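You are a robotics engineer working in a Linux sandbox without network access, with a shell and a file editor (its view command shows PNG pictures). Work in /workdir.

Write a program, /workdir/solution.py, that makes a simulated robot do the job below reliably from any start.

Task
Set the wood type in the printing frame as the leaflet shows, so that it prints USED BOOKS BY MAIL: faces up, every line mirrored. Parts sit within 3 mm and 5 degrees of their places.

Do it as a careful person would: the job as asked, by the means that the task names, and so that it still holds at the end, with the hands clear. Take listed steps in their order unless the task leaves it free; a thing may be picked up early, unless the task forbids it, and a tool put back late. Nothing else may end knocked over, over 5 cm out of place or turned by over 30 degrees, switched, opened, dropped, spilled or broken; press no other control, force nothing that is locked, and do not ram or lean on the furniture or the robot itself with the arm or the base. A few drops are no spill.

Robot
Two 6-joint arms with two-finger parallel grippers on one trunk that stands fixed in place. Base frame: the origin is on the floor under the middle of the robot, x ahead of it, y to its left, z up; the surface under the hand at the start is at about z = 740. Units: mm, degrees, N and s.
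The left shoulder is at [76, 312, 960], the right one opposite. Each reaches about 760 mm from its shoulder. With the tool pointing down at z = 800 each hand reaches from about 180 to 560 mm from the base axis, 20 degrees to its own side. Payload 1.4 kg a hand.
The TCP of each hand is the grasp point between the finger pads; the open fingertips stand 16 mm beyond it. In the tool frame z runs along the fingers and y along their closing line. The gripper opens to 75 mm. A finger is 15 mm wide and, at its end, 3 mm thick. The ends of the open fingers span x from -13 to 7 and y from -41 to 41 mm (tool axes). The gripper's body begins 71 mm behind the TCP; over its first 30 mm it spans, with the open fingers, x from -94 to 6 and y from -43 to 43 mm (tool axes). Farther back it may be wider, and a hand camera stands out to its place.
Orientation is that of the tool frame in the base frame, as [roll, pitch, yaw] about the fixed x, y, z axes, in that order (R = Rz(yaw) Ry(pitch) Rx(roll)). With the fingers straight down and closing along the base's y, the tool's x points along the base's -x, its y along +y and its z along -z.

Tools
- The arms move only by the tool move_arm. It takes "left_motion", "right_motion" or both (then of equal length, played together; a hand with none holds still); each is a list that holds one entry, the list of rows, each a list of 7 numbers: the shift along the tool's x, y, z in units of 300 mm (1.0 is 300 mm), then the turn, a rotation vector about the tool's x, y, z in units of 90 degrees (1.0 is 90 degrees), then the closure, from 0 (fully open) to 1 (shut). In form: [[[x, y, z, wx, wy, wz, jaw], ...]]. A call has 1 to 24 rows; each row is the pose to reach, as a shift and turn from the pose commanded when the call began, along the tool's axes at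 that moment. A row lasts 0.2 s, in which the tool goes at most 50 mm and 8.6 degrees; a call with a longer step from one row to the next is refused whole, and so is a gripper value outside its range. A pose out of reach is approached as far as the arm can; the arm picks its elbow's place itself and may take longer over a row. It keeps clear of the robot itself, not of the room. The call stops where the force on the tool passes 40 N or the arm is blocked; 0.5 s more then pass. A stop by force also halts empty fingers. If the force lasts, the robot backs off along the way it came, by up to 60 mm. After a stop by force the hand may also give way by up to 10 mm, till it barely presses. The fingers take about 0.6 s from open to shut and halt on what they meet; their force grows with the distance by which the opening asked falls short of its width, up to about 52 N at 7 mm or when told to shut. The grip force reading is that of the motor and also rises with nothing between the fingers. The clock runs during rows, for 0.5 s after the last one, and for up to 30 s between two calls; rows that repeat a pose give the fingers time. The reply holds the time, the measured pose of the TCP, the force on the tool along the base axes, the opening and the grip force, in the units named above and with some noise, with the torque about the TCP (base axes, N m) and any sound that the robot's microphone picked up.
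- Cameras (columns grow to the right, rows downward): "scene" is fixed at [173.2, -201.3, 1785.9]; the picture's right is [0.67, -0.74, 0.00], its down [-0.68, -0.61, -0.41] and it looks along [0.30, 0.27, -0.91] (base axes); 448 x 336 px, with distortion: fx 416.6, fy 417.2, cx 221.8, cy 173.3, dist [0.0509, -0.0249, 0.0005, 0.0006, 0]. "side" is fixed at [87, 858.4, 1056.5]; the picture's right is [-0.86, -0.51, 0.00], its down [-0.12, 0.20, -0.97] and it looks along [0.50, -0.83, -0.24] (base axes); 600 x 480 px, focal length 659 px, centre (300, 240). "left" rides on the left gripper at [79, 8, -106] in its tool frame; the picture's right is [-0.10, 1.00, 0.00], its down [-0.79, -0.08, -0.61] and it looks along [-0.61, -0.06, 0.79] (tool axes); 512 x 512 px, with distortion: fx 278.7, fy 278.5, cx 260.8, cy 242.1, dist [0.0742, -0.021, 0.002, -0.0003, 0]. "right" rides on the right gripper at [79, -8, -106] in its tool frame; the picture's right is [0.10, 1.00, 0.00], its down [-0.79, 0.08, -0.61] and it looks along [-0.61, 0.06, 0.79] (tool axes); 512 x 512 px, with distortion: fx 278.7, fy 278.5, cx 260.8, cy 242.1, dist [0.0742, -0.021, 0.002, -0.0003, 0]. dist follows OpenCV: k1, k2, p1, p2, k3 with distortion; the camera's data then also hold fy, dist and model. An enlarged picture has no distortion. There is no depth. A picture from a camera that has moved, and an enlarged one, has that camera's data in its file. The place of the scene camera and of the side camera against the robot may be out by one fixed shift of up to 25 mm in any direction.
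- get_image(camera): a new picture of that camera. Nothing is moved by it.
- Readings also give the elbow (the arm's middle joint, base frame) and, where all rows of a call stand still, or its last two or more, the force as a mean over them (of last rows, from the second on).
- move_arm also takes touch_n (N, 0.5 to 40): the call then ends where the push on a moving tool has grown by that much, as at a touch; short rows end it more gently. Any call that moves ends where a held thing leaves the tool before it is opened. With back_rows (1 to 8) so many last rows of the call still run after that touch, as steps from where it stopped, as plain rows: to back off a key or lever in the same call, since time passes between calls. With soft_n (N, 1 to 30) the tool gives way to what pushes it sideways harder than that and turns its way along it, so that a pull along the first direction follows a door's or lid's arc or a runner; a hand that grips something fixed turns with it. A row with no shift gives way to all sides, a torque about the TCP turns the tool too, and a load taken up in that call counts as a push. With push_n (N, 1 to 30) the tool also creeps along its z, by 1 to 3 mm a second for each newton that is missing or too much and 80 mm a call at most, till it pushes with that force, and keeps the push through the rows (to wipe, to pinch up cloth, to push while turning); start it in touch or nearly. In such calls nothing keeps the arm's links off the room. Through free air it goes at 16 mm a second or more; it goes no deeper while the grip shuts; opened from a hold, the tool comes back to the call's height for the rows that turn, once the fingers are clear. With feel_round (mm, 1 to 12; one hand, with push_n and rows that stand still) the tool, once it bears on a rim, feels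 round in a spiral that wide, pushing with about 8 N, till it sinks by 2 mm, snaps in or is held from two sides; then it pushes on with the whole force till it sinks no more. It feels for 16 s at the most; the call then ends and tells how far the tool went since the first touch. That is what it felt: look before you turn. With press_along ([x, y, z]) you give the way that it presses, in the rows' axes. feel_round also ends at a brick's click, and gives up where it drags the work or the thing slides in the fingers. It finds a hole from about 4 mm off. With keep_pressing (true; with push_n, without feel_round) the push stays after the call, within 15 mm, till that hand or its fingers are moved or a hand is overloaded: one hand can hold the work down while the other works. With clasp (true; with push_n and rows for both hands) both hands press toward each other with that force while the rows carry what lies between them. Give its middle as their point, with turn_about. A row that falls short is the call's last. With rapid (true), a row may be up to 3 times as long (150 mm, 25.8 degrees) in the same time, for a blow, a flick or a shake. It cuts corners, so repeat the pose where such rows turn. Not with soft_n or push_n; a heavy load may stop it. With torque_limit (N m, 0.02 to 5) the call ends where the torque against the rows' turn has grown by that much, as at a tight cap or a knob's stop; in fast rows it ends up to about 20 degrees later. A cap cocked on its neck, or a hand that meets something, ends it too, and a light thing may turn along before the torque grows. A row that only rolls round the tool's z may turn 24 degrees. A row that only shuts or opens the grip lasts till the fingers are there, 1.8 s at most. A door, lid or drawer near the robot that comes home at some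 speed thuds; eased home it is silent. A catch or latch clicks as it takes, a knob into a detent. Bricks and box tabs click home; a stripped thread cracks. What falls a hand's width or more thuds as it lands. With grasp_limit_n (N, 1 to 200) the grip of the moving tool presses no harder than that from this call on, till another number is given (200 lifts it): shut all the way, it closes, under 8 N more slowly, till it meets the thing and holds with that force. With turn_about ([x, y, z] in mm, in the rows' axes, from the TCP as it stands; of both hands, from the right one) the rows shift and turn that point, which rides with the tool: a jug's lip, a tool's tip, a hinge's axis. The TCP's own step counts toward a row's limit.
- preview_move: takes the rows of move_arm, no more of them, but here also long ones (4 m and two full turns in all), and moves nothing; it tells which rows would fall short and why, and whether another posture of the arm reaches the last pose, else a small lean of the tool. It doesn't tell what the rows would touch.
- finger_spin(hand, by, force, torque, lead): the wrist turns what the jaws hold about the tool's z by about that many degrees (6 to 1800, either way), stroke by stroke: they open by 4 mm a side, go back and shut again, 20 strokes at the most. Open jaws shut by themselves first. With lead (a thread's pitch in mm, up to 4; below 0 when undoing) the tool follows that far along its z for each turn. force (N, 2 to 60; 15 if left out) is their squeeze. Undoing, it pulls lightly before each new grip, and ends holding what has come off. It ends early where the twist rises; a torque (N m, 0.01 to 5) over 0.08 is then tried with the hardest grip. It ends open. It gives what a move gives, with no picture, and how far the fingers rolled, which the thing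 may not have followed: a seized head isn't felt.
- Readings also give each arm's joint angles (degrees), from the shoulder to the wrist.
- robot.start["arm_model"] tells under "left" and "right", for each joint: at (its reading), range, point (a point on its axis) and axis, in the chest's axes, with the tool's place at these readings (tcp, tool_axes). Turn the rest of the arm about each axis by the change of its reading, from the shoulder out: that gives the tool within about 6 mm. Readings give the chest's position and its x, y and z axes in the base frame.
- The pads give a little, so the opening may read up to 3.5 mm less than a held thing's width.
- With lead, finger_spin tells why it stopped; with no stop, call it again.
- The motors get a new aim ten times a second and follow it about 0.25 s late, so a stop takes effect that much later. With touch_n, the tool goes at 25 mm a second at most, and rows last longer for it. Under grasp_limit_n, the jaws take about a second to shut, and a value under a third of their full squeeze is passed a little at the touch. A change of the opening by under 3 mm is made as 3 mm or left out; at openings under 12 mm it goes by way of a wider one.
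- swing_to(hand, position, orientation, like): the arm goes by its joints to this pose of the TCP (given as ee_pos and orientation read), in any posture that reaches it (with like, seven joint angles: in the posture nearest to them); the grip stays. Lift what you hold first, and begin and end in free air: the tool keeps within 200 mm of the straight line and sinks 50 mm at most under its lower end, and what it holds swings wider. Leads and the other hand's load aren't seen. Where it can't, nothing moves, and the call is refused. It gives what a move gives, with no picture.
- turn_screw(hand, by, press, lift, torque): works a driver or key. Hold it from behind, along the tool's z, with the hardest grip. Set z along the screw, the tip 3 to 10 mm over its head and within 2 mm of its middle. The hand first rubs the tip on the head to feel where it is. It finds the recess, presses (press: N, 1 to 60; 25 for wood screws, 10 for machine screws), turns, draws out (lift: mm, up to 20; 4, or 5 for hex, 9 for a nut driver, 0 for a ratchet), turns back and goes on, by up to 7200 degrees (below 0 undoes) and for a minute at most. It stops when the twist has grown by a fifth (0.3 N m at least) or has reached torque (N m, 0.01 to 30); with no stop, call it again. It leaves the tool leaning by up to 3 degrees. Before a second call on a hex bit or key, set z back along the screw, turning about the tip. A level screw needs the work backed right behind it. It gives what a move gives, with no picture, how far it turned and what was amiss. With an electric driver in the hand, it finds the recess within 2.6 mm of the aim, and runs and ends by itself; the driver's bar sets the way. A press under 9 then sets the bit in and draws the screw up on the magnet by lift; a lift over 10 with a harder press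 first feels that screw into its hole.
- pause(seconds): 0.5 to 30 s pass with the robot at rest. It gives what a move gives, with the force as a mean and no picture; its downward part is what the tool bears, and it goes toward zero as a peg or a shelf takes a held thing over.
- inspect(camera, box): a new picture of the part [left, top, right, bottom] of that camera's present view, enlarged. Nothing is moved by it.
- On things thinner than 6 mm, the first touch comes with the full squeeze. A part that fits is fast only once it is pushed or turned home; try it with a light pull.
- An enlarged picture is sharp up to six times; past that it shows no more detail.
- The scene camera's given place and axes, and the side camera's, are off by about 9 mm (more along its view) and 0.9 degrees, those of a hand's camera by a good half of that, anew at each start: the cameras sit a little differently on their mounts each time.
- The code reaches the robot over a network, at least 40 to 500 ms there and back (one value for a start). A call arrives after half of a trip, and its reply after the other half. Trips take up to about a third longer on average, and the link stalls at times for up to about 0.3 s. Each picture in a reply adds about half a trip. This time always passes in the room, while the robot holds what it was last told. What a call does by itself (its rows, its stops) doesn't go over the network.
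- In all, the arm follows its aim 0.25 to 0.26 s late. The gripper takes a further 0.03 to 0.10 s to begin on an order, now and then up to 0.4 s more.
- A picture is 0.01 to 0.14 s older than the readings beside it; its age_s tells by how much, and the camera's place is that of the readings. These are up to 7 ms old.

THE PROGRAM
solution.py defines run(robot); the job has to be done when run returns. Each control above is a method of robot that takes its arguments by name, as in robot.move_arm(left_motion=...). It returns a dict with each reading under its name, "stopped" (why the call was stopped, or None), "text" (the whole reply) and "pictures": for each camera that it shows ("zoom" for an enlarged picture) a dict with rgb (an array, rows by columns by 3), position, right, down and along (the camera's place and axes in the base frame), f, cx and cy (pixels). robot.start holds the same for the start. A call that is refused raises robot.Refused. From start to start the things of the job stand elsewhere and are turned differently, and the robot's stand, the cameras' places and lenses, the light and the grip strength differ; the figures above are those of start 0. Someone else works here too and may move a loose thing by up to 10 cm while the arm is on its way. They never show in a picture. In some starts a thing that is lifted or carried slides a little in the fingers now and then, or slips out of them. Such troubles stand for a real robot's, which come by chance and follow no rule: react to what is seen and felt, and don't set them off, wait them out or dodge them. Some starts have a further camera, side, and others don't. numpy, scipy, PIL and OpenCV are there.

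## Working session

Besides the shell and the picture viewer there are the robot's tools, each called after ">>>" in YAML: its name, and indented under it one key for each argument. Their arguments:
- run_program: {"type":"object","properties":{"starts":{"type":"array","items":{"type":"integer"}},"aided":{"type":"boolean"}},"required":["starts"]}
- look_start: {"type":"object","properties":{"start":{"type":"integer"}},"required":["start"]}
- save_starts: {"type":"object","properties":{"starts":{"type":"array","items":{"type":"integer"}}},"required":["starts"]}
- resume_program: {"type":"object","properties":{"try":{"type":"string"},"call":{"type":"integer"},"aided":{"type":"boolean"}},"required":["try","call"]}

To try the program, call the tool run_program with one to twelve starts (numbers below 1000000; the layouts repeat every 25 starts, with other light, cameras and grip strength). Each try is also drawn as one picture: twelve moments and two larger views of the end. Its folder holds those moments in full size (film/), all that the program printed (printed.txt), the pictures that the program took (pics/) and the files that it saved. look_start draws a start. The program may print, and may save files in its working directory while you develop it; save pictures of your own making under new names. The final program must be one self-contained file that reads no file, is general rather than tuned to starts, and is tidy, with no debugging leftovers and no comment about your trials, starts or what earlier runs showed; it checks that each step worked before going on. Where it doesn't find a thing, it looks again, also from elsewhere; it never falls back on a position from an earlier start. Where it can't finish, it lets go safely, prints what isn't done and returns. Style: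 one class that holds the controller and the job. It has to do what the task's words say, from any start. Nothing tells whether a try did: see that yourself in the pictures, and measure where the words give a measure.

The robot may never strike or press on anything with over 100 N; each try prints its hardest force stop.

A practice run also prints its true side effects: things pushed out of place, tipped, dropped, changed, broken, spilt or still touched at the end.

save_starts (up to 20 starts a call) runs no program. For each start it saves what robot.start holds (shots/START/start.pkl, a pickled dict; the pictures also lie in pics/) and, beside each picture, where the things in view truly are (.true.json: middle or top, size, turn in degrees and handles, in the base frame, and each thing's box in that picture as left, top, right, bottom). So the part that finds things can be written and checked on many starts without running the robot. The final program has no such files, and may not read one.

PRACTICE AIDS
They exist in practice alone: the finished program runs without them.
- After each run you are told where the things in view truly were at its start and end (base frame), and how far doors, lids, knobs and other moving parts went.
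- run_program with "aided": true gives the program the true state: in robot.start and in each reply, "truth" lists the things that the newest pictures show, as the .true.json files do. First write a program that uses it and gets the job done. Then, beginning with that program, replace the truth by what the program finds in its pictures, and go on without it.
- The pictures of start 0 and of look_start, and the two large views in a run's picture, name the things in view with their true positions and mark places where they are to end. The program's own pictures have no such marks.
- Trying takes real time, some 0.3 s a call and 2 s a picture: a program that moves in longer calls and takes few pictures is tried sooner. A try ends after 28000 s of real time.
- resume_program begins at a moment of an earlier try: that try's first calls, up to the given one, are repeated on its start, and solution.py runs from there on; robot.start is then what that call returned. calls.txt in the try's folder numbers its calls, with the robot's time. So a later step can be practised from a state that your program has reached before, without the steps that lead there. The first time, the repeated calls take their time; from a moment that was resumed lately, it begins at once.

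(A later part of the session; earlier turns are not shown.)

```bash
cd /workdir && sed -n 420,483p src/b_vision.py; cat src/c_job.py | sed -n 1,330p
```

```text
        if len(tried) < 16 and all(b.shape is not guess.shape or norm(offset(b.T, guess.T)[3:]) > 21 for b in tried):
            tried.append(guess)
            block = fit(view, guess.shape, guess.T, [10, 10, 10, 12, 12, 12], 5, others)
            block = fit(view, guess.shape, block.T, [6, 6, 6, 6, 6, 6], 2.5, others)
            gains = (wood_maps(view, centre, reach, 1, [*others, block])[1] - expected) * seen
            block.gain = gains.sum()
            if block.score > .45 and block.gain > .4 * max(80, np.abs(gains).sum()):
                found.append(block)
    most = max((block.gain for block in found), default=0)
    best = max(found, key=lambda block: block.score + block.gain / most, default=None)
    if best and not best.shape.glyph and best.T[2, 2] < 0:
        best.T = best.T @ pose(about("x", 180), [0, 0, BODY_H])
    return best


def oddest_point(view, frame):
    """The place on the frame where the picture differs most from the model."""
    level = frame.T[:3, 3] + [0, 0, RIM + 8]
    seen, expected = wood_maps(view, level, 140, 1.5, [frame])
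    odd = cv2.erode(np.clip(seen * (1 - 2 * expected), 0, 1).astype(np.float32), np.ones((2, 2)))
    return grid(level, 140, 1.5).reshape(-1, 3)[cv2.GaussianBlur(odd, (0, 0), 8).argmax()]


def in_full_view(view, block):
    """Whether a block shows whole, and from high enough up for its letter to be read."""
    way = view.T[:3, 3] - middle(block)
    shown = sample(view.free, project(view, apply(block.T, block.shape.points))[None])
    return way[2] > .6 * norm(way) and shown.mean() > .85


def wood_patches(view, centre, half):
    """The middles of the patches of wood in a picture that are about the size of a block."""
    res = 1.5
    image, valid = rectify(view, centre + [0, 0, BODY_H - 4], half, res)
    mask = cv2.morphologyEx(((woodness(image) > .6) & valid).astype(np.uint8), cv2.MORPH_CLOSE, np.ones((5, 5)))
    _, _, stats, _ = cv2.connectedComponentsWithStats(mask)
    middles = []
    for x, y, w, h, area in stats[1:]:
        if area * res ** 2 > 80 and 12 < max(w, h) * res < 150:
            columns, rows = (int(np.ceil(extent * res / 75)) for extent in (w, h))
            for i, j in product(range(columns), range(rows)):
                cell = np.array([x + w * (i + .5) / columns, y + h * (j + .5) / rows]) - len(mask) / 2
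                middles.append(centre + np.r_[cell * res, 0])
    return middles


def fingertips(view, guesses):
    """The pixels of the two dark fingertips against a bright ground, or None."""
    grey = cv2.GaussianBlur(view.rgb.mean(2), (0, 0), .8)
    scale = view.f / 150
    tips = []
    for u, v in guesses:
        left, right = (int(np.clip(u + k * 11 * scale, 0, grey.shape[1])) for k in (-1, 1))
        top, bottom = (int(np.clip(v + k * scale, 0, grey.shape[0])) for k in (-14, 18))
        patch = grey[top:bottom, left:right]
        dark, bright = np.percentile(patch[-3:], 5), np.median(patch[:10])
        _, labels = cv2.connectedComponents((patch < (dark + bright) / 2).astype(np.uint8))
        finger = labels == labels[-1, patch[-1].argmin()]
        row = np.flatnonzero(finger.any(1))[0]
        if bright < 1.7 * dark or row < 3 or row > len(patch) - 8:
            return None
        tips.append([left + np.argwhere(finger[row:row + int(.6 * scale) + 1])[:, 1].mean(), top + row - .5])
    return np.array(tips)


# ---------------------------------------------------------------- the controller and the job

WORK_X, WORK_Y = 372.0, 60.0        # how far ahead, and at most aside, the frame's slots are all in reach
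TRANSIT = 46.0                      # height over the table at which things are carried
HOVER = 31.0                        # height over a grip from which the hand looks at it
BITE = 11.0                         # how far the fingertips reach down a block that is to be set
GRIP_N, PRESS_N = 20, 11
MISHAPS = 25
HOOK_TILT = 9.0


class Typesetter:
    """Looks with the cameras, moves the arms and sets the type. A failed step raises RuntimeError."""

    def __init__(self, robot):
        self.robot = robot
        start = robot.start
        chest = pose(Rotation.from_matrix(np.transpose(start["chest axes"])).as_matrix(), start["chest position"])
        self.lenses = {name: start["pictures"][name] for name in ("scene", "left", "right")}
        self.gains = {"scene": white_balance(self.lenses["scene"]["rgb"]), "left": np.ones(3), "right": np.ones(3)}
        self.arms = {name: NS(name=name, side=side, chain=make_chain(start["arm_model"][name], chest), flaws=np.zeros(12),
                              mount=np.zeros(6), lead=np.zeros(6), jaw=0., tips=[], block=None, hold=None, width=0.,
                              parked=False, adrift=False)
                     for name, side in (("left", 1), ("right", -1))}
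        self.take_readings(start)
        for arm in self.arms.values():
            arm.command = arm.read
            arm.eye = inv(arm.read) @ camera_pose(self.lenses[arm.name])
        self.table = TABLE
        self.scene_fix = np.eye(4)
        self.bare_frame = frame_shape()
        self.frame = NS(shape=self.bare_frame, T=None, drift=np.eye(4))
        self.sightings, self.frame_places, self.returns = [], [], 5
        self.shapes, self.slots = {}, []
        for y, depth, letters, widths in LINES:
            row = []
            for k, (letter, width) in enumerate(zip(letters, widths)):
                shape = self.shapes.setdefault((letter, depth), block_shape(letter, width, depth))
                row.append(NS(shape=shape, x=sum(widths[:k]) + width / 2 - HALF_ROW, y=y, row=row, index=k,
                              seat=None, tried=False, proud=False, presses=0))
            self.slots += row
        self.unchecked = list(self.slots)
        self.loose, self.homes, self.spots, self.searched = [], [], [], []
        self.bad_spots, self.bad_grips = [], Counter()

    # ------------------------------------------------------------ moving

    def take_readings(self, reply):
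        for name, arm in self.arms.items():
            arm.read = pose(Rotation.from_euler("xyz", reply[name + "_orientation"], degrees=True).as_matrix(),
                            reply[name + "_ee_pos"])
            arm.q = np.radians(reply[name + "_joint angles"])[JOINTS]
            arm.opening, arm.force = reply[name + "_width"], np.array(reply[name + "_wrist_force"])

    def hand(self, arm):
        return true_pose(arm.chain, arm.flaws, arm.q, arm.read)

    def read_joints(self, arm, T):
        q = inverse(arm.chain, shift(*-arm.flaws[9:]) @ T)
        return q - joint_error(arm.chain, arm.flaws, q)

    def command_for(self, arm, T):
        """The pose to command so that the hand truly comes to T, or as near as a bent elbow allows."""
        inward = np.r_[(arm.chain.points[0] - T[:3, 3])[:2], 0]
        for _ in range(40):
            if inverse(arm.chain, T)[2] > ELBOW_LEAST:
                break
            T = shift(*inward / norm(inward)) @ T
        q = self.read_joints(arm, T)
        T = inv(true_pose(arm.chain, arm.flaws, q, np.eye(4))) @ T
        return pose(rotation(np.radians(arm.lead[3:])) @ T[:3, :3], T[:3, 3] + arm.lead[:3])

    def strain(self, arm, *poses):
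        """How near the poses bring the arm to the ends of its joints; infinite if one is out of reach."""
        worst = 0
        for T in poses:
            body = apply(T, HAND)
            if (body[:, 2] < np.where(body[:, 0] < BEAM_FRONT, BEAM_TOP, self.table + 36)).any():
                return np.inf
            q = np.array([inverse(arm.chain, T), self.read_joints(arm, T)])
            room = np.degrees(np.minimum(q - arm.chain.limits[:, 0], arm.chain.limits[:, 1] - q)).min(0) - JOINT_MARGIN
            if room.min() < 0:
                return np.inf
            worst = max(worst, np.clip(1 - room / [10, 10, 15, 10, 10, 12], 0, 1).sum())
        return worst

    def reaches(self, arm, *poses):
        return self.strain(arm, *poses) < np.inf

    def drive(self, arm, poses, step=35, free=True, **options):
        """Lead the hand through true poses. In free air, learn by how much the arm trails its command."""
        commands = [arm.command]
        for T in poses:
            last = commands[-1]
            d = offset(last, self.command_for(arm, T))
            count = int(max(norm(d[:3]) / step, norm(d[3:]) / min(8, step / 2))) + 1
            commands += [nudge(last, d * (k + 1) / count) for k in range(count)]
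        commands = commands[1:] + commands[-1:] * (3 if step > 20 else 1)
        for first in range(0, len(commands), 22):
            batch = commands[first:first + 22]
            rows = [[*(offset(arm.command, T) / [300, 300, 300, 90, 90, 90]).tolist(), arm.jaw] for T in batch]
            reply = self.robot.move_arm(**{arm.name + "_motion": [rows]}, **options)
            self.take_readings(reply)
            arm.command, arm.parked = batch[-1], False
            arm.adrift |= "short by" in reply["text"]
            if reply["stopped"]:
                arm.command = arm.read
                raise RuntimeError(f"the {arm.name} arm stopped: {reply['stopped']}")
        if free:
            if arm.adrift or norm(self.trail(arm)[:3]) > 20 + 4 * norm(arm.force):
                arm.command, arm.adrift = arm.read, False       # the robot has cut the command short
            arm.lead = self.trail(arm)

    def trail(self, arm):
        return np.r_[arm.command[:3, 3] - arm.read[:3, 3], turn_of(arm.command @ inv(arm.read))]

    def move(self, arm, poses, tolerance, step=35):
        """Drive through free air, then correct till the hand is within tolerance (mm) of the last pose."""
        for _ in range(4):
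            self.drive(arm, poses, step)
            miss = offset(poses[-1], self.hand(arm))
            if max(norm(miss[:3]), 2 * norm(miss[3:])) < tolerance:
                return
            if norm(arm.lead[:3]) > 35:
                break
            poses = poses[-1:]
        if norm(miss[:3]) > tolerance + 4:
            arm.lead = np.zeros(6)
            self.drive(arm, [self.hand(arm)])
            raise RuntimeError(f"the {arm.name} hand is held up")

    def lifted(self, arm, T):
        """T, raised where needed so that the hand and its load pass over the type and the robot's beam."""
        points = np.vstack([finger_points(75, sign) for sign in (-1, 1)])
        if arm.block:
            points = np.vstack([points, apply(arm.hold, arm.block.shape.corners)])
        body = apply(T, HAND)
        rises = [0, self.table + TRANSIT - apply(T, points)[:, 2].min(), *(BEAM_TOP - body[body[:, 0] < BEAM_FRONT, 2])]
        return shift(0, 0, max(rises)) @ T

    def travel(self, arm, goal, tolerance=4):
        """Go up, across by the joints and down to goal, with the other arm out of the way."""
        self.park(but=arm)
        self.fly(arm, goal, tolerance)

    def fly(self, arm, goal, tolerance):
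        ends = [self.lifted(arm, T) for T in (self.hand(arm), goal)]
        q0, q1 = (inverse(arm.chain, T) for T in ends)
        d = offset(*ends)
        count = int(max(norm(d[:3]) / 36, norm(d[3:]) / 7, np.degrees(abs(q1 - q0).max()) / 7)) + 1
        shares = (1 - np.cos(np.pi * np.arange(1, count) / count)) / 8 + .75 * np.arange(1, count) / count
        between = [self.lifted(arm, forward(arm.chain, q0 + share * (q1 - q0))[0]) for share in shares]
        self.move(arm, [ends[0], *between, ends[1], goal], tolerance, 45)

    def park(self, but=None):
        for arm in self.arms.values():
            if arm is not but and not arm.parked:
                self.fly(arm, pose(downward(0), [260, 400 * arm.side, self.table + 170]), 15)
                arm.parked = True

    def grip(self, arm, opening, force=200):
        arm.jaw = 1 - min(opening, 75) / 75
        self.take_readings(self.robot.move_arm(**{arm.name + "_motion": [[[0, 0, 0, 0, 0, 0, arm.jaw]]]}, grasp_limit_n=force))

    # ------------------------------------------------------------ looking

    def camera(self, name, picture=None):
        """The true pose of a camera, now or when it took the picture."""
        if name == "scene":
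            return self.scene_fix @ camera_pose(picture or self.lenses[name])
        arm = self.arms[name]
        read = camera_pose(picture) if picture else arm.read @ arm.eye
        return nudge(true_pose(arm.chain, arm.flaws, arm.q, read), arm.mount)

    def look(self, name, centre, radius):
        """An enlarged picture of the ball about centre, with the camera's own hand blanked out."""
        lens = self.lenses[name]
        size = np.array(np.shape(lens["rgb"])[1::-1])
        x, y, z = apply(inv(self.camera(name)), centre)
        ring = np.array([[x, y]]) + radius * norm([x, y, z]) / max(z, 1) * np.array([[-1, 0], [1, 0], [0, -1], [0, 1]])
        ring = np.clip(ring / max(z, 1), -1, 1)
        ring *= 1 + lens["dist"][0] * (ring ** 2).sum(1, keepdims=True)
        ring = ring * lens["f"] + [lens["cx"], lens["cy"]]
        extent = np.clip(np.ptp(ring, axis=0), size / 6, size)
        low = np.clip((ring.min(0) + ring.max(0) - extent) / 2, 0, size - extent)
        picture = self.robot.inspect(camera=name, box=np.r_[low, low + extent].astype(int).tolist())["pictures"]["zoom"]
        view = make_view(picture, self.camera(name, picture), self.gains[name])
        view.read = camera_pose(picture)
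        if name in self.arms:
            arm = self.arms[name]
            for sign in (-1, 1):
                blank_out(view, apply(self.hand(arm), finger_points(arm.opening, sign, 1.5)))
            blank_out(view, apply(self.hand(arm), list(product((10, -94), (-90, 90), (-66, -80)))))
        return view

    def viewpoints(self, arm, target, distances):
        """Poses from which the hand's camera sees target clear of the fingers, the most upright first."""
        heading = np.degrees(np.arctan2(*(target - arm.chain.points[0])[1::-1]))
        found = []
        for lean, sway, yaw, distance in product((0, 12, 24, 34), (0, -16, 16), (-20, 20, -60, 60, -100, 100), distances):
            R = about("z", heading) @ about("y", -lean) @ about("x", sway) @ downward(yaw)
            T = pose(R, target - R @ (distance * np.array([-.2, 0, .98]) + arm.eye[:3, 3]))
            if T[2, 3] > self.table + 100 and self.strain(arm, T) < .6:
                found.append(T)
        return found

    def face(self, arm, target, distances):
        """Bring the hand's camera to look at target. False if it cannot be reached."""
        options = self.viewpoints(arm, target, distances)
        if options:
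            self.travel(arm, options[0], 10)
        return bool(options)

    def nearest_arms(self, point):
        """The arms: first one that is at work, or else the one on the side of point."""
        return sorted(self.arms.values(), key=lambda arm: (arm.parked, -arm.side * point[1]))

    def on_table(self, T):
        """T made level and put on the table."""
        return pose(about("z", yaw_of(T)), [T[0, 3], T[1, 3], self.table])

    def spot_frame(self, view, centre, half, yaws):
        """The frame as the picture shows it within half of centre, or None."""
        def settle(T, reaches):
            for reach in reaches:
                found = fit(view, self.frame.shape, T, [20, 20, 15, 3, 3, 8], reach)
                T = found.T
            return found

        for T in match_frame(view, centre, half, yaws)[:5]:
            found = settle(T, (10, 3))
            if found.score > .5:
                along = [settle(found.T @ shift(slip, 0, 0), (5, 2)) for slip in (-14, 14)]
                found = max([found, *along], key=lambda body: body.score)
            if found.score > .65:
                return found
        return None

    def see_frame(self, name, radius, half, turns=(0,)):
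        """Look for the frame within half of where it is thought to stand, turned by any of turns."""
        centre = self.frame.T[:3, 3]
        return self.spot_frame(self.look(name, centre, radius), centre, half, yaw_of(self.frame.T) + np.array(turns))

    def note_frame(self, T):
        """Note where the frame was seen. The calibrated place is kept while the frame has not moved."""
        T = self.on_table(T)
        kept = [place for place in self.frame_places[-1:] if (np.abs(offset(place, T)) < [4, 4, 1, 1, 1, 1]).all()]
        self.frame.T = kept[0] if kept else T

    def find_frame(self):
        """Search the table for the frame, from above and then with the hands."""
        self.park()
        middle = np.array([430, 0, self.table])
        for name in ("scene", *self.arms):
            if name in self.arms:
                self.face(self.arms[name], middle, (380, 320))
            found = self.spot_frame(self.look(name, middle, 300), middle, 240, range(0, 360, 6))
            if found:
                closer = self.spot_frame(self.look(name, found.T[:3, 3], 150), found.T[:3, 3], 15, [yaw_of(found.T)])
                return self.note_frame((closer or found).T)
        raise RuntimeError("the printing frame is not to be seen")

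    # ------------------------------------------------------------ calibrating

    def see_fingertips(self, arm):
        """Picture the fingertips over bare table: they tell where the camera sits on the hand."""
        for x, y in ((280, 350), (240, 420), (230, 300)):
            self.travel(arm, pose(downward(0), [x, y * arm.side, self.table + 130]), 10)
            arm.tips = []
            for opening in (24, 60):
                self.grip(arm, opening)
                view = self.look(arm.name, apply(self.hand(arm), [5, 0, 15]), 52)
                view.T = arm.eye
                points = np.array([[5.5, sign * (arm.opening / 2 + 1.7), 15.5] for sign in (-1, 1)])
                pixels = fingertips(view, project(view, points))
                if pixels is not None:
                    arm.tips.append(NS(f=view.f, c=view.c, points=points, pixels=pixels))
            solved = least_squares(lambda mount: self.mount_misses(arm, mount), np.zeros(6))
            if len(arm.tips) == 2 and solved.cost < 25:
                arm.mount = solved.x
                self.gains[arm.name] = white_balance(view.rgb)
                return
        arm.tips = []
        raise RuntimeError(f"the {arm.name} fingertips are not to be seen")

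    def mount_misses(self, arm, mount):
        T = nudge(arm.eye, mount)
        return np.concatenate([mount / [6, 6, 8, .6, .6, .6]] + [
            ((project(NS(T=T, f=tip.f, c=tip.c), tip.points) - tip.pixels) / tip.f * 700).ravel() for tip in arm.tips])

    def calibrate(self):
        """Fit the arms' flaws, the cameras' mounts and the frame's places to all sightings of the frame.

        Sightings that disagree with the rest are dropped.
        """
        arms = list(self.arms.values())

        def unpack(x):
            return ({arm.name: np.split(x[18 * k:18 * k + 18], [12]) for k, arm in enumerate(arms)},
                    [pose(about("z", yaw), [px, py, x[36]]) for px, py, yaw in x[37:].reshape(-1, 3)])

        def misses(x):
            values, places = unpack(x)
            out = [[(x[36] - TABLE) / 1], (x - guess)[37:] / 50]
            for arm in arms:
                flaws, mount = values[arm.name]
                ahead = pose(downward(0), [350, 290 * arm.side, 840])
                out += [flaws[:9] / [1, 1.5, 1.5, 3, 3, 3, 4, 4, 4], self.mount_misses(arm, mount),
                        (true_pose(arm.chain, flaws, inverse(arm.chain, ahead), ahead) - ahead)[:3, 3] / 4]
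            for seen in self.sightings:
                flaws, mount = values[seen.name]
                camera = nudge(true_pose(self.arms[seen.name].chain, flaws, seen.q, seen.read), mount)
                out.append(seen.weight @ offset(places[seen.place], camera @ seen.frame))
            return np.concatenate(out)

        guess = x = np.concatenate([np.r_[arm.flaws, arm.mount] for arm in arms] + [[self.table]]
                                   + [[T[0, 3], T[1, 3], yaw_of(T)] for T in self.frame_places])
        while self.sightings:
            solved = least_squares(misses, x, max_nfev=4)
            x, errors = solved.x, norm(solved.fun[-6 * len(self.sightings):].reshape(-1, 6), axis=1)
            if errors.max() < 5:
                break
            del self.sightings[errors.argmax()]
        values, self.frame_places = unpack(x)
        for arm in arms:
            arm.flaws, arm.mount = values[arm.name]
        self.table, self.frame.T = x[36], self.frame_places[-1]

    def sight_frame(self, arm):
```

```bash
cd /workdir && sed -n 330,459p src/c_job.py; cat dev/harness.py; cat dev/build.sh
```

```text
    def sight_frame(self, arm):
        view = self.look(arm.name, self.frame.T[:3, 3], 175)
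        found = self.spot_frame(view, self.frame.T[:3, 3], 70, yaw_of(self.frame.T) + np.arange(-16, 17, 4))
        if found:
            spread = 4 * inv(found.info) + np.diag(np.square([1, 1, .7, .2, .2, .25]))
            self.sightings.append(NS(name=arm.name, q=arm.q, read=view.read, frame=inv(view.T) @ found.T,
                                     weight=np.linalg.cholesky(inv(spread)).T, place=len(self.frame_places) - 1))
        return found

    def study_frame(self, count):
        """Look at the frame from count postures of each arm, as unlike as can be, and calibrate."""
        place = len(self.frame_places)
        self.frame_places.append(self.frame.T)
        for arm in self.arms.values():
            options = self.viewpoints(arm, self.frame.T[:3, 3], (270, 330))
            if not options:
                continue
            joints = np.array([inverse(arm.chain, T) for T in options]) * [1, 1, 1, 1, 1.5, .4]
            chosen = [0]
            while len(chosen) < count:
                chosen.append(int(norm(joints[:, None] - joints[chosen], axis=2).min(1).argmax()))
            for k in sorted(chosen, key=lambda k: joints[k, 5]):
                self.travel(arm, options[k], 20)
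                self.sight_frame(arm)
        self.calibrate()
        agreed = [seen.name for seen in self.sightings if seen.place == place]
        if any(agreed.count(name) < count - 1 for name in self.arms):
            self.sightings = [seen for seen in self.sightings if seen.place != place]
            del self.frame_places[place]
            raise RuntimeError("the views of the frame do not agree")
        self.align_scene()

    def align_scene(self):
        """Tie the scene camera to the arms by the frame that both see."""
        self.park()
        found = self.see_frame("scene", 190, 70)
        if found:
            self.scene_fix = self.frame.T @ inv(pose(about("z", yaw_of(found.T)), found.T[:3, 3])) @ self.scene_fix

    # ------------------------------------------------------------ bringing the frame within reach

    def clash(self, T, opening, bodies):
        """How many of a set of points on the fingers come within a millimetre of the table or the bodies."""
        sections = ((16, -7, 3.5), (11, -12, 5), (5, -18, 7), (-5, -28, 10), (-20, -43, 15))
        points = apply(T, [(x, sign * (opening / 2 + y), z) for z, back, thick in sections
                           for x in np.linspace(back, 6, 6) for y in (0, thick) for sign in (-1, 1)])
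        count = (points[:, 2] < self.table + 1).sum()
        for body in bodies:
            if norm(body.T[:2, 3] - T[:2, 3]) < 180:
                inside = apply(inv(body.T), points)[:, None]
                top = body.shape.high + [1, 1, 0] + np.outer(body.shape.stuff == WOOD, [0, 0, TYPE_H - BODY_H])
                count += ((inside > body.shape.low - 1) & (inside < top)).all(2).any(1).sum()
        return count

    def way_to_work(self):
        x, y = self.frame.T[:2, 3]
        return np.array([WORK_X - x, np.clip(y, -WORK_Y, WORK_Y) - y, 0])

    def way_home(self):
        return np.r_[(self.frame_places[0] - self.frame.T)[:2, 3], 0]

    def frame_grip(self, route):
        """The grip on a wall, or on a block set in the frame, that best draws the frame along route."""
        F = self.frame.T
        way = F[:3, :3].T @ route / norm(route)
        handles = [(x, y, yaw, WALL) for x in np.linspace(-66, 66, 7) for y in (-84, 84) for yaw in (0, 180)]
        handles += [(x, y, yaw, WALL) for x in (-90, 90) for y in (-58, -8, 0, 8, 58) for yaw in (-90, 90)]
        handles += [(*slot.seat[:2, 3], yaw, slot.shape.depth) for slot in self.slots for yaw in (0, 180)
                    if slot.seat is not None and slot.shape.width > 20]
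        options = []
        for (x, y, yaw, width), tilt, share in product(handles, (0, -14, 14, -28, 28), (1, .85, .6)):
            height, slack, penalty = (FLOOR + 2, 9, 0) if width == WALL else (RIM + 1.2, 4.5, 40)
            cost = abs(x * way[1] - y * way[0]) + abs(tilt) + penalty + 40 * (x * way[0] + y * way[1] < 0)
            options.append(NS(cost=cost + 500 * (1 - share), width=width, opening=width + 2 * slack, route=share * route,
                              T=F @ pinch_pose(downward(yaw, tilt), [x, y], height)))
        for grip, arm in product(sorted(options, key=lambda option: option.cost), self.arms.values()):
            if (self.reaches(arm, *(shift(*step) @ grip.T for step in [(0, 0, 0), (0, 0, 40), grip.route]))
                    and not self.clash(grip.T, grip.opening, self.obstacles())):
                return arm, grip
        raise RuntimeError("the frame cannot be gripped")

    def drag(self, arm, goal, width):
        """Drag the frame in short steps without pressing it down. A block is lifted no more than just off its floor."""
        for _ in range(50):
            here = self.hand(arm)[:3, 3]
            left = (goal[:3, 3] - here)[:2]
            if norm(left) < 4 or norm(arm.force) > 28 or abs(arm.opening - width) > 6 or arm.adrift:
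                return
            if width == WALL:
                lift = .7 * (arm.force[2] + 4)
            else:
                lift = .7 * arm.force[2] if arm.force[2] > 2 else goal[2, 3] + 1 - here[2]
            ahead = np.r_[left * min(1, 14 / norm(left)), np.clip(lift, -3, 7)]
            self.drive(arm, [pose(goal[:3, :3], here + ahead)], 10, free=False)
            arm.lead = self.trail(arm)

    def draw_frame(self, route):
        """Draw the frame over the table along route, and see where it has got to."""
        arm, grip = self.frame_grip(route)
        self.grip(arm, grip.opening)
        self.travel(arm, shift(0, 0, 40) @ grip.T)
        found = self.see_frame(arm.name, 170, 10)
        if not found or norm(found.T[:3, 3] - self.frame.T[:3, 3]) > 12:
            return self.find_frame()
        T = shift(*(found.T - self.frame.T)[:3, 3]) @ grip.T
        self.move(arm, [shift(0, 0, 20) @ T], 1.5)
        self.lower(arm, T)
        self.grip(arm, 0)
        lead, held = arm.lead, inv(self.hand(arm)) @ self.frame.T
        try:
            self.drag(arm, shift(*grip.route) @ pose(T[:3, :3], self.hand(arm)[:3, 3]), grip.width)
        finally:
            arm.lead = lead
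            self.drive(arm, [self.hand(arm)], 12, free=False)
            self.grip(arm, grip.opening)
        self.frame.T = self.on_table(self.hand(arm) @ held)
        self.drive(arm, [shift(0, 0, 40) @ self.hand(arm)], 15)
        self.face(arm, self.frame.T[:3, 3], (300, 250))
        found = self.see_frame(arm.name, 260, 130, range(0, 360, 6))
        if found:
            self.note_frame(found.T)
        else:
            self.find_frame()

    def fetch_frame(self):
        for _ in range(5):
            if norm(self.way_to_work()) < 18:
                return
            self.draw_frame(self.way_to_work())
        raise RuntimeError("the frame does not come within reach")


# ======================= development harness =======================
import gzip, pickle, time, os, traceback, functools
np.set_printoptions(precision=1, suppress=True, linewidth=220)
class Proxy:
    def __init__(s, r, n=0):
        s.r = r; s.n = n; s.start = r.start; s.Refused = r.Refused; s.last = r.start; s.clock = 0; s.truth = None
    def __getattr__(s, k):
        f = getattr(s.r, k)
        def call(**a):
            out = f(**a); s.n += 1
            if out.get('truth'): s.truth = out['truth']
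            if 'left_ee_pos' in out: s.last = out; s.clock = out.get('clock', 0)
            if out.get('stopped'): log('   STOP', out['stopped'])
            if 'short by' in out.get('text','') and k=='move_arm': log('   SHORT', [l for l in out['text'].split('\n') if 'short by' in l])
            return out
        return call
P = None; DEPTH = [0]; VIEWS = []; T0 = time.time(); LOG = []
def log(*a):
    LOG.append(f'[{P.n} {P.clock:.0f}s] ' + ' ' * DEPTH[0] + ' '.join(str(x) for x in a))
    with open('log.txt', 'a') as f: f.write(LOG[-1] + '\n')
def short(x):
    if isinstance(x, np.ndarray) and x.shape == (4, 4): return f'<{x[:3,3]} y{yaw_of(x):.1f} t{tilt_of(x):.1f}>' if x[2,2] > -.5 else f'<{x[:3,3]} ty{yaw_of(x@pose(downward(0))):.1f} t{180-tilt_of(x):.1f}>'
    if isinstance(x, NS):
        if hasattr(x, 'chain'): return x.name
        if hasattr(x, 'rgb'): return 'view'
        if hasattr(x, 'letter'): return x.name
        if hasattr(x, 'row'): return f'slot({x.shape.name},{x.x:.0f},{x.y:.0f})'
        return '{' + ' '.join(f'{k}={short(v)}' for k, v in vars(x).items() if k not in ('info', 'rank') and not (k == 'shape' and not hasattr(v, 'letter'))) + '}'
    if isinstance(x, (list, tuple)): return '[' + ','.join(short(y) for y in x[:4]) + (',..]' if len(x) > 4 else ']')
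    if isinstance(x, (float, np.floating)): return f'{x:.2f}'
    return str(x)
def checkpoint(self, name):
    pickle.dump({k: v for k, v in vars(self).items() if k != 'robot'}, f := gzip.open(f'ck_{P.n}.pkl', 'wb', 1)); f.close(); log('CK', name)
def wrap(name, ck=False, after=None):
    if not hasattr(Typesetter, name): return
    f = getattr(Typesetter, name)
    @functools.wraps(f)
    def g(self, *a, **k):
        if ck: checkpoint(self, name)
        at = len(LOG); log(name, *map(short, a)) if not after else None; DEPTH[0] += 1
        try:
            out = f(self, *a, **k)
        except Exception as e:
            log('!!', name, repr(e)); raise
        finally:
            DEPTH[0] -= 1
        if after: after(self, out, *a, **k)
        elif out is not None: log(' ->', short(out))
        return out
    setattr(Typesetter, name, g)
def after_drive(self, out, arm, poses, *a, **k):
    H = self.hand(arm)
    log('drive', arm.name, len(poses), short(poses[-1]), 'miss', H[:3, 3] - poses[-1][:3, 3], turn_of(H @ inv(poses[-1])), 'lead', arm.lead, 'F', P.last[arm.name + '_wrist_force'], 'w', arm.opening)
def after_look(self, view, name, *a):
    view.n = P.n; view.fits = []; view.gain = self.gains[name]; view.name = name; VIEWS.append(view); flush(); log('look', name, *map(short, a), 'f', round(view.f))
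def flush(all=False):
    while len(VIEWS) > (0 if all else 3):
        v = VIEWS.pop(0)
        os.makedirs('v', exist_ok=True)
        d = dict(vars(v)); d['rgb'] = cv2.imencode('.jpg', np.clip(v.rgb / v.gain + .5, 0, 255).astype(np.uint8), [1, 98, cv2.IMWRITE_JPEG_SAMPLING_FACTOR, cv2.IMWRITE_JPEG_SAMPLING_FACTOR_444])[1]; d['free'] = cv2.imencode('.png', v.free.astype(np.uint8))[1]
        pickle.dump(d, open(f'v/{v.n}.pkl', 'wb'))
_fit = fit
def fit(view, shape, T, *a, **k):
    out = _fit(view, shape, T, *a, **k)
    if hasattr(view, 'fits'): view.fits.append((getattr(shape, 'letter', None), getattr(shape, 'depth', None), T, out.T, out.score)); view.last = (a[:2], [(getattr(o.shape, 'letter', None), getattr(o.shape, 'depth', None), o.T) for o in (a[2] if len(a) > 2 else ())])
    return out
def after_cal(self, out):
    log('calibrate', 'table', round(self.table, 1), [short(T) for T in self.frame_places], len(self.sightings))
    for a in self.arms.values(): log('   ', a.name, a.flaws, a.mount)
wrap('drive', after=after_drive); wrap('look', after=after_look); wrap('calibrate', after=after_cal)
wrap('grip', after=lambda self, out, arm, *a: log('grip', arm.name, a, arm.opening, P.last[arm.name + '_gripper_force']))
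for n_ in ('fetch_frame', 'study_frame', 'advance', 'survey', 'proofread', 'insert', 'take_stock'): wrap(n_, ck=True)
for n_ in 'see_fingertips find_frame spot_frame align_scene frame_grip draw_frame refind_frame plan pick put_down sight scan release free_hands align look_into press unseat rummage search search_frame'.split(): wrap(n_)
def after_hold(self, out, arm, view, others): log('hold', offset(pose(np.round(arm.hold[:3, :3])), arm.hold), 'score', round(max(f[4] for f in view.fits if f[0] is not None), 2), len(view.fits))
wrap('measure_hold', after=after_hold)
wrap('see_row', after=lambda self, out, *a: log('row', offset(self.frame.T, out[1]), round(max(f[4] for f in out[0].fits), 2), len(out[0].fits)))
wrap('see_held', after=lambda self, out, arm, slot: log('held', offset(shift(slot.x, slot.y, FLOOR), out[1])))
def after_seat(self, out, view, frame, slot, *a):
    f = BEST[0]; log('seat', short(slot), 'None' if out is None else 'ok', offset(frame @ shift(slot.x, slot.y, FLOOR), f.T), round(f.score, 2), 'face', round(FACE[0], 2))
wrap('seat_miss', after=after_seat)
_best = best_fit; BEST = [0]
def best_fit(*a, **k):
    BEST[0] = _best(*a, **k); return BEST[0]
_face = face_match; FACE = [0]
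def face_match(*a):
    FACE[0] = _face(*a); return FACE[0]
_ident = Typesetter.identify
def identify(self, view, point, tipped, least):
    n = len(self.loose); k = len(view.fits); _ident(self, view, point, tipped, least)
    log('identify', point, short(self.loose[-1]) if len(self.loose) > n else None, [(f[0], f[1], round(yaw_of(f[3])), round(float(f[4]), 2)) for f in view.fits[k:]])
Typesetter.identify = identify
def run(robot):
    global P
    P = Proxy(robot, RESUME[1] if RESUME else 0)
    if RESUME:
        job = Typesetter.__new__(Typesetter); vars(job).update(pickle.load((gzip.open if open(fn := f'{RESUME[0]}/ck_{RESUME[1]}.pkl', 'rb').read(1) == b'\x1f' else open)(fn, 'rb'))); job.robot = P; upgrade(job)
    else:
        job = Typesetter(P)
    try:
        dev_main(job)
    except Exception:
        print(traceback.format_exc()[-900:]); log(traceback.format_exc())
    checkpoint(job, 'end'); flush(True)
    print('set', sum(s.seat is not None for s in job.slots), 'real', round(time.time() - T0), 's; calls', P.n, '; mishaps', sum('!!' in l for l in LOG))

def upgrade(job):
    for a in job.arms.values(): vars(a).setdefault('adrift', False)
    for s in job.slots: vars(s).setdefault('proud', False); vars(s).setdefault('presses', 0); vars(s).setdefault('tried', s.seat is not None)
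    vars(job).setdefault('unchecked', list(job.slots))
    for key, shape in job.shapes.items():
        vars(shape).update(vars(block_shape(shape.letter, shape.width, shape.depth)))
    job.bare_frame = frame_shape(); job.frame.shape = forme_shape(job.bare_frame, job.slots); vars(job.frame).setdefault('drift', np.eye(4))
    for k, v in dict(returns=5, homes=[], bad_spots=[], bad_grips=Counter()).items(): vars(job).setdefault(k, v)
    for k, v in vars(Typesetter(job.robot)).items() if 'pictures' in job.robot.start and len(job.robot.start['pictures']) > 2 else ():
        vars(job).setdefault(k, v)

class Enough(Exception): pass
def stress(job, p=.3, minutes=70, frame_share=.7):
    global MISHAPS
    MISHAPS = 60
    rng = np.random.default_rng(int(abs(job.arms['left'].read[0, 3]) * 1000) + int(time.time()) % 1000)
    plain = Typesetter.travel
    def travel(self, arm, goal, tolerance=4):
        if time.time() - T0 > minutes * 60: raise Enough()
        if arm.block and self.holding(arm) and rng.random() < p and P.n - LAST[0] > 5:
            for _ in range(40):
                if rng.random() < frame_share or not self.loose:
                    filled = [s for s in self.slots if s.seat is not None]
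                    s = self.slots[rng.integers(min(18, len(filled) + 3))]
                    where = apply(self.frame.T, [s.x + rng.normal() * 18, s.y + rng.normal() * 18, 0])
                else:
                    where = middle(self.loose[rng.integers(len(self.loose))]) + rng.normal(size=3) * 20
                R = about('z', rng.normal() * rng.choice([3, 35])) @ goal[:3, :3]
                T = self.lifted(arm, pose(R, np.r_[where[:2], self.table]))
                if self.reaches(arm, T):
                    plain(self, arm, T, 8)
                    log('DROP', short(arm.block.shape), short(self.hand(arm) @ arm.hold), 'in frame', apply(inv(self.frame.T), self.hand(arm)[:3, 3]))
                    self.grip(arm, arm.width + 8); self.grip(arm, 0); LAST[0] = P.n
                    raise RuntimeError('dropped ' + arm.block.shape.name)
        return plain(self, arm, goal, tolerance)
    Typesetter.travel = travel
    try: job.work()
    except Enough: print('time is up')
LAST = [0]
#!/bin/bash
# build.sh [final | dev "python body" [run call]]
cd /workdir
cat src/a_geom.py src/b_vision.py src/c_job.py src/d_blocks.py > solution.py
if [ "$1" = dev ]; then
  cat dev/harness.py >> solution.py
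  if [ -n "$3" ]; then echo "RESUME=('/workdir/runs/$3',$4)" >> solution.py; else echo "RESUME=None" >> solution.py; fi
  echo "def dev_main(job):" >> solution.py
  echo "${2:-job.work()}" | sed 's/^/    /' >> solution.py
fi
python3 -c "import ast;ast.parse(open('solution.py').read())"
```

```bash
cd /workdir && sed -n 1,330p src/d_blocks.py
```

```text
    # ------------------------------------------------------------ finding the blocks

    def obstacles(self, but=None):
        return [self.frame, *without(self.loose, but)]

    def known_blocks(self):
        return self.loose + [NS(shape=slot.shape, T=self.frame.T @ slot.seat) for slot in self.slots if slot.seat is not None]

    def missing(self):
        """The shapes of the blocks that are neither set nor known to lie anywhere."""
        wanted = [slot.shape for slot in self.slots if slot.seat is None]
        for block in self.loose:
            wanted = without(wanted, block.shape)
        return wanted

    def on_frame(self, point, margin):
        return (np.abs(apply(inv(self.frame.T), point)[:2]) < np.array([97, 91]) + margin).all()

    def unknown_wood(self, view, centre, half):
        for known in self.known_blocks():
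            blank_block(view, known)
        return sorted((point for point in wood_patches(view, centre, half)
                       if point[0] > BEAM_FRONT - 30 and not self.on_frame(point, 0)
                       and min(norm((point - arm.chain.points[0])[:2]) for arm in self.arms.values()) < 680),
                      key=lambda point: point[0] + abs(point[1]) / 3)

    def admit(self, block):
        """Add a block to the loose ones, unless one is known at its place."""
        fresh = all(norm(middle(block) - middle(known)) > 12 for known in self.known_blocks())
        if fresh:
            self.loose.append(block)
        return fresh

    def identify(self, view, point, tipped, least):
        """Note the block that lies flat at point, if it is one of those missing and fits at least that well."""
        options = [(shape, about("z", yaw) @ R) for shape in distinct(self.missing())
                   for R in (TIPPED if tipped else [np.eye(3)]) for yaw in range(0, 360, 9)]
        found = options and recognise(view, point + [0, 0, 2], 20, options, self.obstacles())
        if found and found.score > least and in_full_view(view, found):
            self.admit(found)

    def search(self, view, point, shapes, but=None):
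        """The block of one of these shapes that lies near point, however it leans. Or None."""
        for block in without(self.loose, but):
            blank_block(view, block)
        frame = fit(view, self.frame.shape, self.frame.T @ self.frame.drift, [4, 4, 3, .5, .5, 1], 6)
        return recognise_leaning(view, point, 28, shapes, [frame])

    def rummage(self, points):
        """Look from close by at places that are not accounted for: a fallen block may lean on something there."""
        for point in points:
            if any(norm((point - other)[:2]) < 25 for other in self.searched + [middle(b) for b in self.loose]):
                continue
            self.searched.append(point)
            for arm in self.nearest_arms(point):
                if self.missing() and self.face(arm, point, (200, 250)):
                    found = self.search(self.look(arm.name, point, 75), point, distinct(self.missing()))
                    if found and self.admit(found):
                        break

    def scan(self, name, centre, half, least):
        """Look closely at the wood that a camera shows within half of centre: for upright blocks, then for tipped ones.

        Gives the places of the wood that is left over.
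        """
        for tipped in (False, True, None):
            patches = self.unknown_wood(self.look(name, centre, half), centre, half) if self.missing() else []
            if tipped is None:
                return [point + [0, 0, BODY_H] for point in patches]
            while patches and self.missing():
                group = [point for point in patches if norm(point - patches[0]) < 118]
                aim = (np.min(group, 0) + np.max(group, 0)) / 2
                view = self.look(name, aim + [0, 0, BODY_H], 95)
                tried = []
                for _ in range(14):
                    fresh = [point for point in self.unknown_wood(view, aim, 95) if norm(point - aim) < 80
                             and all(norm(point - other) > 8 for other in tried)]
                    if not fresh:
                        break
                    tried.append(fresh[0])
                    self.identify(view, fresh[0], tipped, least)
                patches = [point for point in patches[1:] if norm(point - aim) > 65]

    def search_frame(self):
        """Look for missing blocks on the frame, where the picture from above shows something amiss."""
        for _ in self.missing()[:3]:
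            self.park()
            view = self.look("scene", self.frame.T[:3, 3], 160)
            for block in self.loose:
                blank_block(view, block)
            self.rummage([oddest_point(view, fit(view, self.frame.shape, self.frame.T, [4, 4, 3, 1, 1, 1], 5))])

    def survey(self):
        """Find all loose blocks: from above, then with the hands' cameras, then once more and less strictly."""
        before, self.loose, self.searched = self.loose, [], []
        table_middle = np.array([430, 0, self.table])
        self.park()
        self.find_spots(self.look("scene", table_middle, 420))
        left_over = self.scan("scene", table_middle, 600, .78)
        if self.homes:
            self.search_frame()
            self.rummage(left_over[:3])
        for arm, (x, y) in product(self.arms.values(), ((330, 60), (560, 80), (590, 290), (560, 450), (330, 300))):
            centre = np.array([x, y * arm.side, self.table])
            if self.missing() and self.face(arm, centre, (330, 270)):
                left_over += self.scan(arm.name, centre, 190, .72)
        self.rummage(left_over)
        self.park()
        self.scan("scene", table_middle, 600, .6)
        self.homes = self.homes or [middle(block) for block in self.loose]
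        for block in self.loose:
            if block.shape.letter in SYMMETRIC and tilt_of(block.T) < 45:
                earlier = [b for b in before if b.shape is block.shape and norm(middle(b) - middle(block)) < 130]
                if block.T[:3, 1] @ (earlier[0].T[:3, 1] if earlier else [1, 0, 0]) < 0:
                    block.T = block.T @ pose(about("z", 180))

    def find_spots(self, view):
        """List places to put a block down, with how uneven the table looks there."""
        self.spots = []
        for x, y in product(range(230, 520, 47), range(-282, 283, 47)):
            place = np.array([x, y, self.table])
            image, valid = rectify(view, place, 38, 3)
            colours = chroma(cv2.blur(image, (3, 3))).reshape(-1, 2)
            self.spots.append(NS(place=place, doubt=12 * colours.std(0).sum() + 3 * (not valid.all())))

    def sight(self, arm, block):
        """Measure anew where a loose block lies. False if it is turned otherwise than was thought."""
        foot = np.r_[middle(block)[:2], apply(block.T, block.shape.corners)[:, 2].min()]
        view = self.look(arm.name, middle(block), 60)
        ends = (0,) if block.shape.letter in SYMMETRIC else (0, 180)
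        fits = [recognise(view, foot, 18, [(block.shape, about("z", turn) @ block.T[:3, :3] @ about("z", end))
                                           for turn in (-8, 0, 8)], self.obstacles(block)) for end in ends]
        scores = [found.score + .04 * (end == 0) if found else 0 for found, end in zip(fits, ends)]
        best = fits[np.argmax(scores)]
        if max(scores) < .8:
            found = self.search(view, middle(block), [block.shape], block)
            if found and found.score > max(scores):
                best = found
                if block.shape.letter in SYMMETRIC and found.T[:3, 1] @ block.T[:3, 1] < 0:
                    found.T = found.T @ pose(about("z", 180))
        if not best:
            raise RuntimeError(f"the {block.shape.name} block is no longer where it lay")
        turned, block.T = norm(offset(block.T, best.T)[3:]), best.T
        if tilt_of(block.T) < 4:
            block.T = pose(about("z", yaw_of(block.T)), block.T[:3, 3])
        return turned < 15

    # ------------------------------------------------------------ planning

    def grip_key(self, shape, arm, hold):
        return shape.name, arm.name, *np.round(hold[1, :3])

    def grips(self, block, deepest):
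        """The ways in which a hand can take a block, with its fingertips at most deepest under its top."""
        size = np.array([block.shape.width, block.shape.depth, BODY_H])
        others, ways = self.obstacles(block), []
        for axis, sign, tilt in product(range(3), (1, -1), (0, 10, -10, 20, -20, 28, -28, 36)):
            y = sign * block.T[:3, axis]
            if abs(y[2]) > .6:
                continue
            x = np.cross(y, [0, 0, 1]) / norm(y[:2])
            width = TYPE_H if axis == 2 and block.shape.glyph else size[axis]
            base = pose(np.c_[x, y, np.cross(x, y)], apply(block.T, [0, 0, (width if axis == 2 else BODY_H) / 2]))
            up = base[:3, 2] @ block.T[:3, :3]
            top = (size / 2 / np.maximum(np.abs(up), 1e-6)).min()
            peak = apply(inv(base) @ block.T, np.sign(up) * size / 2 + [0, 0, BODY_H / 2]) * (np.abs(up).max() < .97)
            spots = [(0, top)] + [(peak[0] / 2, (top + peak[2]) / 2)] * bool(peak.any())
            for (along, height), bite, slack in product(spots, (min(deepest, 2 * top - 5), 9, 6.5), (8, 5, 3)):
                T = base @ pinch_pose(downward(0, tilt), [along, 0], height - bite)
                if not self.clash(T, width + 2 * slack, others):
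                    hold = inv(T) @ block.T
                    for arm in self.arms.values():
                        cost = abs(tilt) / 8 + (8 - slack) / 3 + (bite < 9) + 2 * bool(along) + 5 * abs(y[2]) + 12 * (axis == 2)
                        cost += 2 * self.strain(arm, T, shift(0, 0, HOVER) @ T) + self.bad_grips[self.grip_key(block.shape, arm, hold)]
                        ways.append(NS(arm=arm, hold=hold, width=width, slack=slack, cost=cost,
                                       direct=axis == 1 and abs(tilt) <= 20 and tilt_of(block.T) < 14))
                    break
        return sorted((way for way in ways if way.cost < np.inf), key=lambda way: way.cost)

    def hooked(self, slot, side, x, inside, z, tilt):
        """A block's pose in the frame: tilted toward one long wall of its row, its low edge inside of it and at z."""
        edge = slot.y + side * ((slot.shape.depth + PLAY) / 2 - inside)
        return shift(x, edge, z) @ pose(about("x", -side * tilt)) @ shift(0, -side * slot.shape.depth / 2, 0)

    def slot_strain(self, arm, hold, slot, side):
        seats = (self.hooked(slot, side, slot.x, 0, z, tilt) for z, tilt in ((FLOOR, 0), (RIM, HOOK_TILT), (TRANSIT, HOOK_TILT)))
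        return self.strain(arm, *(self.frame.T @ T @ inv(hold) for T in seats))

    def slot_cost(self, arm, hold, slot):
        return 3 * min(self.slot_strain(arm, hold, slot, side) for side in (-1, 1))

    def slot_grips(self, slot):
        """The best grips with which a hand can set a block into slot."""
        ways = []
        for arm, yaw, tilt in product(self.arms.values(), (0, 180), (0, 10, -10, 20, -20)):
            hold = inv(pinch_pose(downward(yaw, tilt), [0, 0], BODY_H - BITE))
            cost = abs(tilt) / 8 + self.slot_cost(arm, hold, slot) + self.bad_grips[self.grip_key(slot.shape, arm, hold)]
            ways.append(NS(arm=arm, hold=hold, cost=cost))
        return sorted((way for way in ways if way.cost < np.inf), key=lambda way: way.cost)[:6]

    def resting_poses(self, block, hold):
        """Poses of a held block on the free spots of the table, as upright as the hand's tilt allows."""
        lean = np.degrees(np.arctan2(-hold[0, 2], -hold[2, 2]))
        tilt = np.clip(lean, -28, 40)
        points = np.vstack([apply(hold, block.shape.corners), finger_points(0, 1)])
        others = [middle(b) for b in self.loose if b is not block]
        for spot in self.spots:
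            if not self.on_frame(spot.place, 52) and all(norm(spot.place - other) > 75 for other in others):
                cost = spot.doubt + abs(lean - tilt) / 3 + 6 * any(norm(spot.place - home) < 105 for home in self.homes)
                cost += 2 * sum(norm(spot.place - bad) < 60 for bad in self.bad_spots)
                for yaw in range(0, 360, 30):
                    R = downward(yaw, tilt)
                    place = spot.place - np.r_[(R @ hold[:3, 3])[:2], (points @ R.T)[:, 2].min()]
                    yield NS(T=pose(R, place) @ hold, cost=cost)

    def best_rest(self, block, way, slot):
        """Where to put a block down that is held this way, so that it can best be taken up for slot."""
        onward = self.slot_grips(slot) if slot else []
        best = NS(T=None, cost=np.inf)
        rests = list(self.resting_poses(block, way.hold))
        for rest in rests:
            rest.cost += (norm(rest.T[:2, 3] - block.T[:2, 3]) + norm(rest.T[:2, 3] - self.frame.T[:2, 3])) / 400
        for rest in sorted(rests, key=lambda rest: rest.cost):
            if rest.cost > best.cost:
                break
            hand = rest.T @ inv(way.hold)
            rest.cost += 2 * self.strain(way.arm, hand, shift(0, 0, HOVER) @ hand)
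            if rest.cost < best.cost and onward and tilt_of(rest.T) < 30:
                hands = [self.on_table(rest.T) @ inv(then.hold) for then in onward]
                rest.cost += min(12, *(then.cost + 2 * self.strain(then.arm, T, shift(0, 0, HOVER) @ T) + .3 * (then.arm is not way.arm)
                                       for then, T in zip(onward, hands)))
            best = min(best, rest, key=lambda option: option.cost)
        return best

    def plan(self, block, slot):
        """The grip for a block's next move, and where it is put down if it cannot go straight into slot."""
        best = NS(cost=np.inf, way=None, rest=None)
        for way in self.grips(block, BITE) if slot else ():
            cost = way.cost + self.slot_cost(way.arm, way.hold, slot) if way.direct else np.inf
            if cost < best.cost:
                best = NS(cost=cost, way=way, rest=None)
        for way in self.grips(block, BITE + 4) if best.cost > 3 else ():
            if way.cost + 3 < best.cost:
                rest = self.best_rest(block, way, slot)
                if way.cost + 3 + rest.cost < best.cost:
                    best = NS(cost=way.cost + 3 + rest.cost, way=way, rest=rest.T)
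        return best

    # ------------------------------------------------------------ handling the blocks

    def lower(self, arm, goal):
        """Sink to goal, unless something is in the way."""
        self.drive(arm, [goal @ shift(0, 0, -14), goal], 12, free=False)
        if self.hand(arm)[2, 3] - goal[2, 3] > 5:
            raise RuntimeError(f"something is under the {arm.name} hand")

    def rise(self, arm):
        self.drive(arm, [self.lifted(arm, shift(0, 0, 3) @ self.hand(arm))], 14)

    def holding(self, arm):
        return arm.block is not None and abs(arm.opening + 1 - arm.width) < 3.5

    def release(self, arm, slack):
        self.grip(arm, arm.width + 2 * slack)
        arm.block = None
        self.rise(arm)

    def measure_hold(self, arm, view, others):
        """Measure how the block sits between the fingers; it may have slid or swung. False if it does not show."""
        if not self.holding(arm):
            raise RuntimeError(f"the {arm.block.shape.name} block has slipped from the fingers")
        across = np.abs(arm.hold[1, :3]) > .7
        sigma = np.r_[np.where(across, 1.5, 4), np.where(across, 6, 1.5)]
        hand = self.hand(arm)
        guesses = [(hand @ arm.hold, 1)]
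        for slide, swing in product((0, 4, -4, 8, 12), (0, 12, -12)):
            swung = shift(0, 0, 12) @ pose(about("y", swing)) @ shift(0, 0, -12)
            guesses.append((shift(0, 0, -slide) @ hand @ swung @ arm.hold, 3.5))
        best = best_fit(view, arm.block.shape, guesses, sigma, others, held=True)
        if best.score > .55:
            arm.hold, arm.block.T = inv(hand) @ best.T, best.T
        return best.score > .55

    def pick(self, block, way):
        """Take a block up. False if the close look calls for another plan."""
        arm = way.arm
        self.grip(arm, way.width + 2 * way.slack)
        self.travel(arm, shift(0, 0, HOVER) @ block.T @ inv(way.hold), 3)
        for _ in range(5):
            if not self.sight(arm, block):
                return False
            goal = block.T @ inv(way.hold)
            miss = offset(shift(0, 0, HOVER) @ goal, self.hand(arm))
            if norm(miss[:2]) < 1 + way.slack / 5 and abs(miss[2]) < 6 and norm(miss[3:]) < 2.5:
                break
            self.move(arm, [shift(0, 0, HOVER) @ goal], 1.2)
        if self.clash(goal, way.width + 2 * way.slack, self.obstacles(block)) > 4:
            return False
        self.lower(arm, goal)
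        self.move(arm, [goal], 1.5, 12)
        self.grip(arm, 0, GRIP_N)
        arm.block, arm.width, arm.hold = block, way.width, way.hold
        self.loose = without(self.loose, block)
        if not self.holding(arm):
            raise RuntimeError(f"the fingers missed the {block.shape.name} block")
        self.rise(arm)
        return True

    def put_down(self, arm, target):
        """Put the held block on the table at target."""
        block, planned = arm.block, arm.hold
        self.travel(arm, shift(0, 0, HOVER) @ target @ inv(planned), 3)
        self.measure_hold(arm, self.look(arm.name, apply(self.hand(arm), [0, 0, 15]), 50), [])
        goal = target @ inv(arm.hold)
        if tilt_of(target) > 4 or not self.reaches(arm, goal):
            goal = target @ inv(planned)
        lowest = apply(goal, np.vstack([apply(arm.hold, block.shape.corners), finger_points(arm.width, 1)]))[:, 2].min()
        goal = shift(0, 0, self.table - lowest) @ goal
        for height in (5, 1.5, -1.5):
            self.drive(arm, [shift(0, 0, height) @ goal], 12, free=False)
            if arm.force[2] > 3.5:
                break
        if self.hand(arm)[2, 3] - goal[2, 3] > 11:
            self.bad_spots.append(target[:3, 3])
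            raise RuntimeError(f"something is under the {block.shape.name} block")
        block.T = self.hand(arm) @ arm.hold
        self.release(arm, 8)
        if tilt_of(block.T) < 15:
            block.T = self.on_table(block.T)
```

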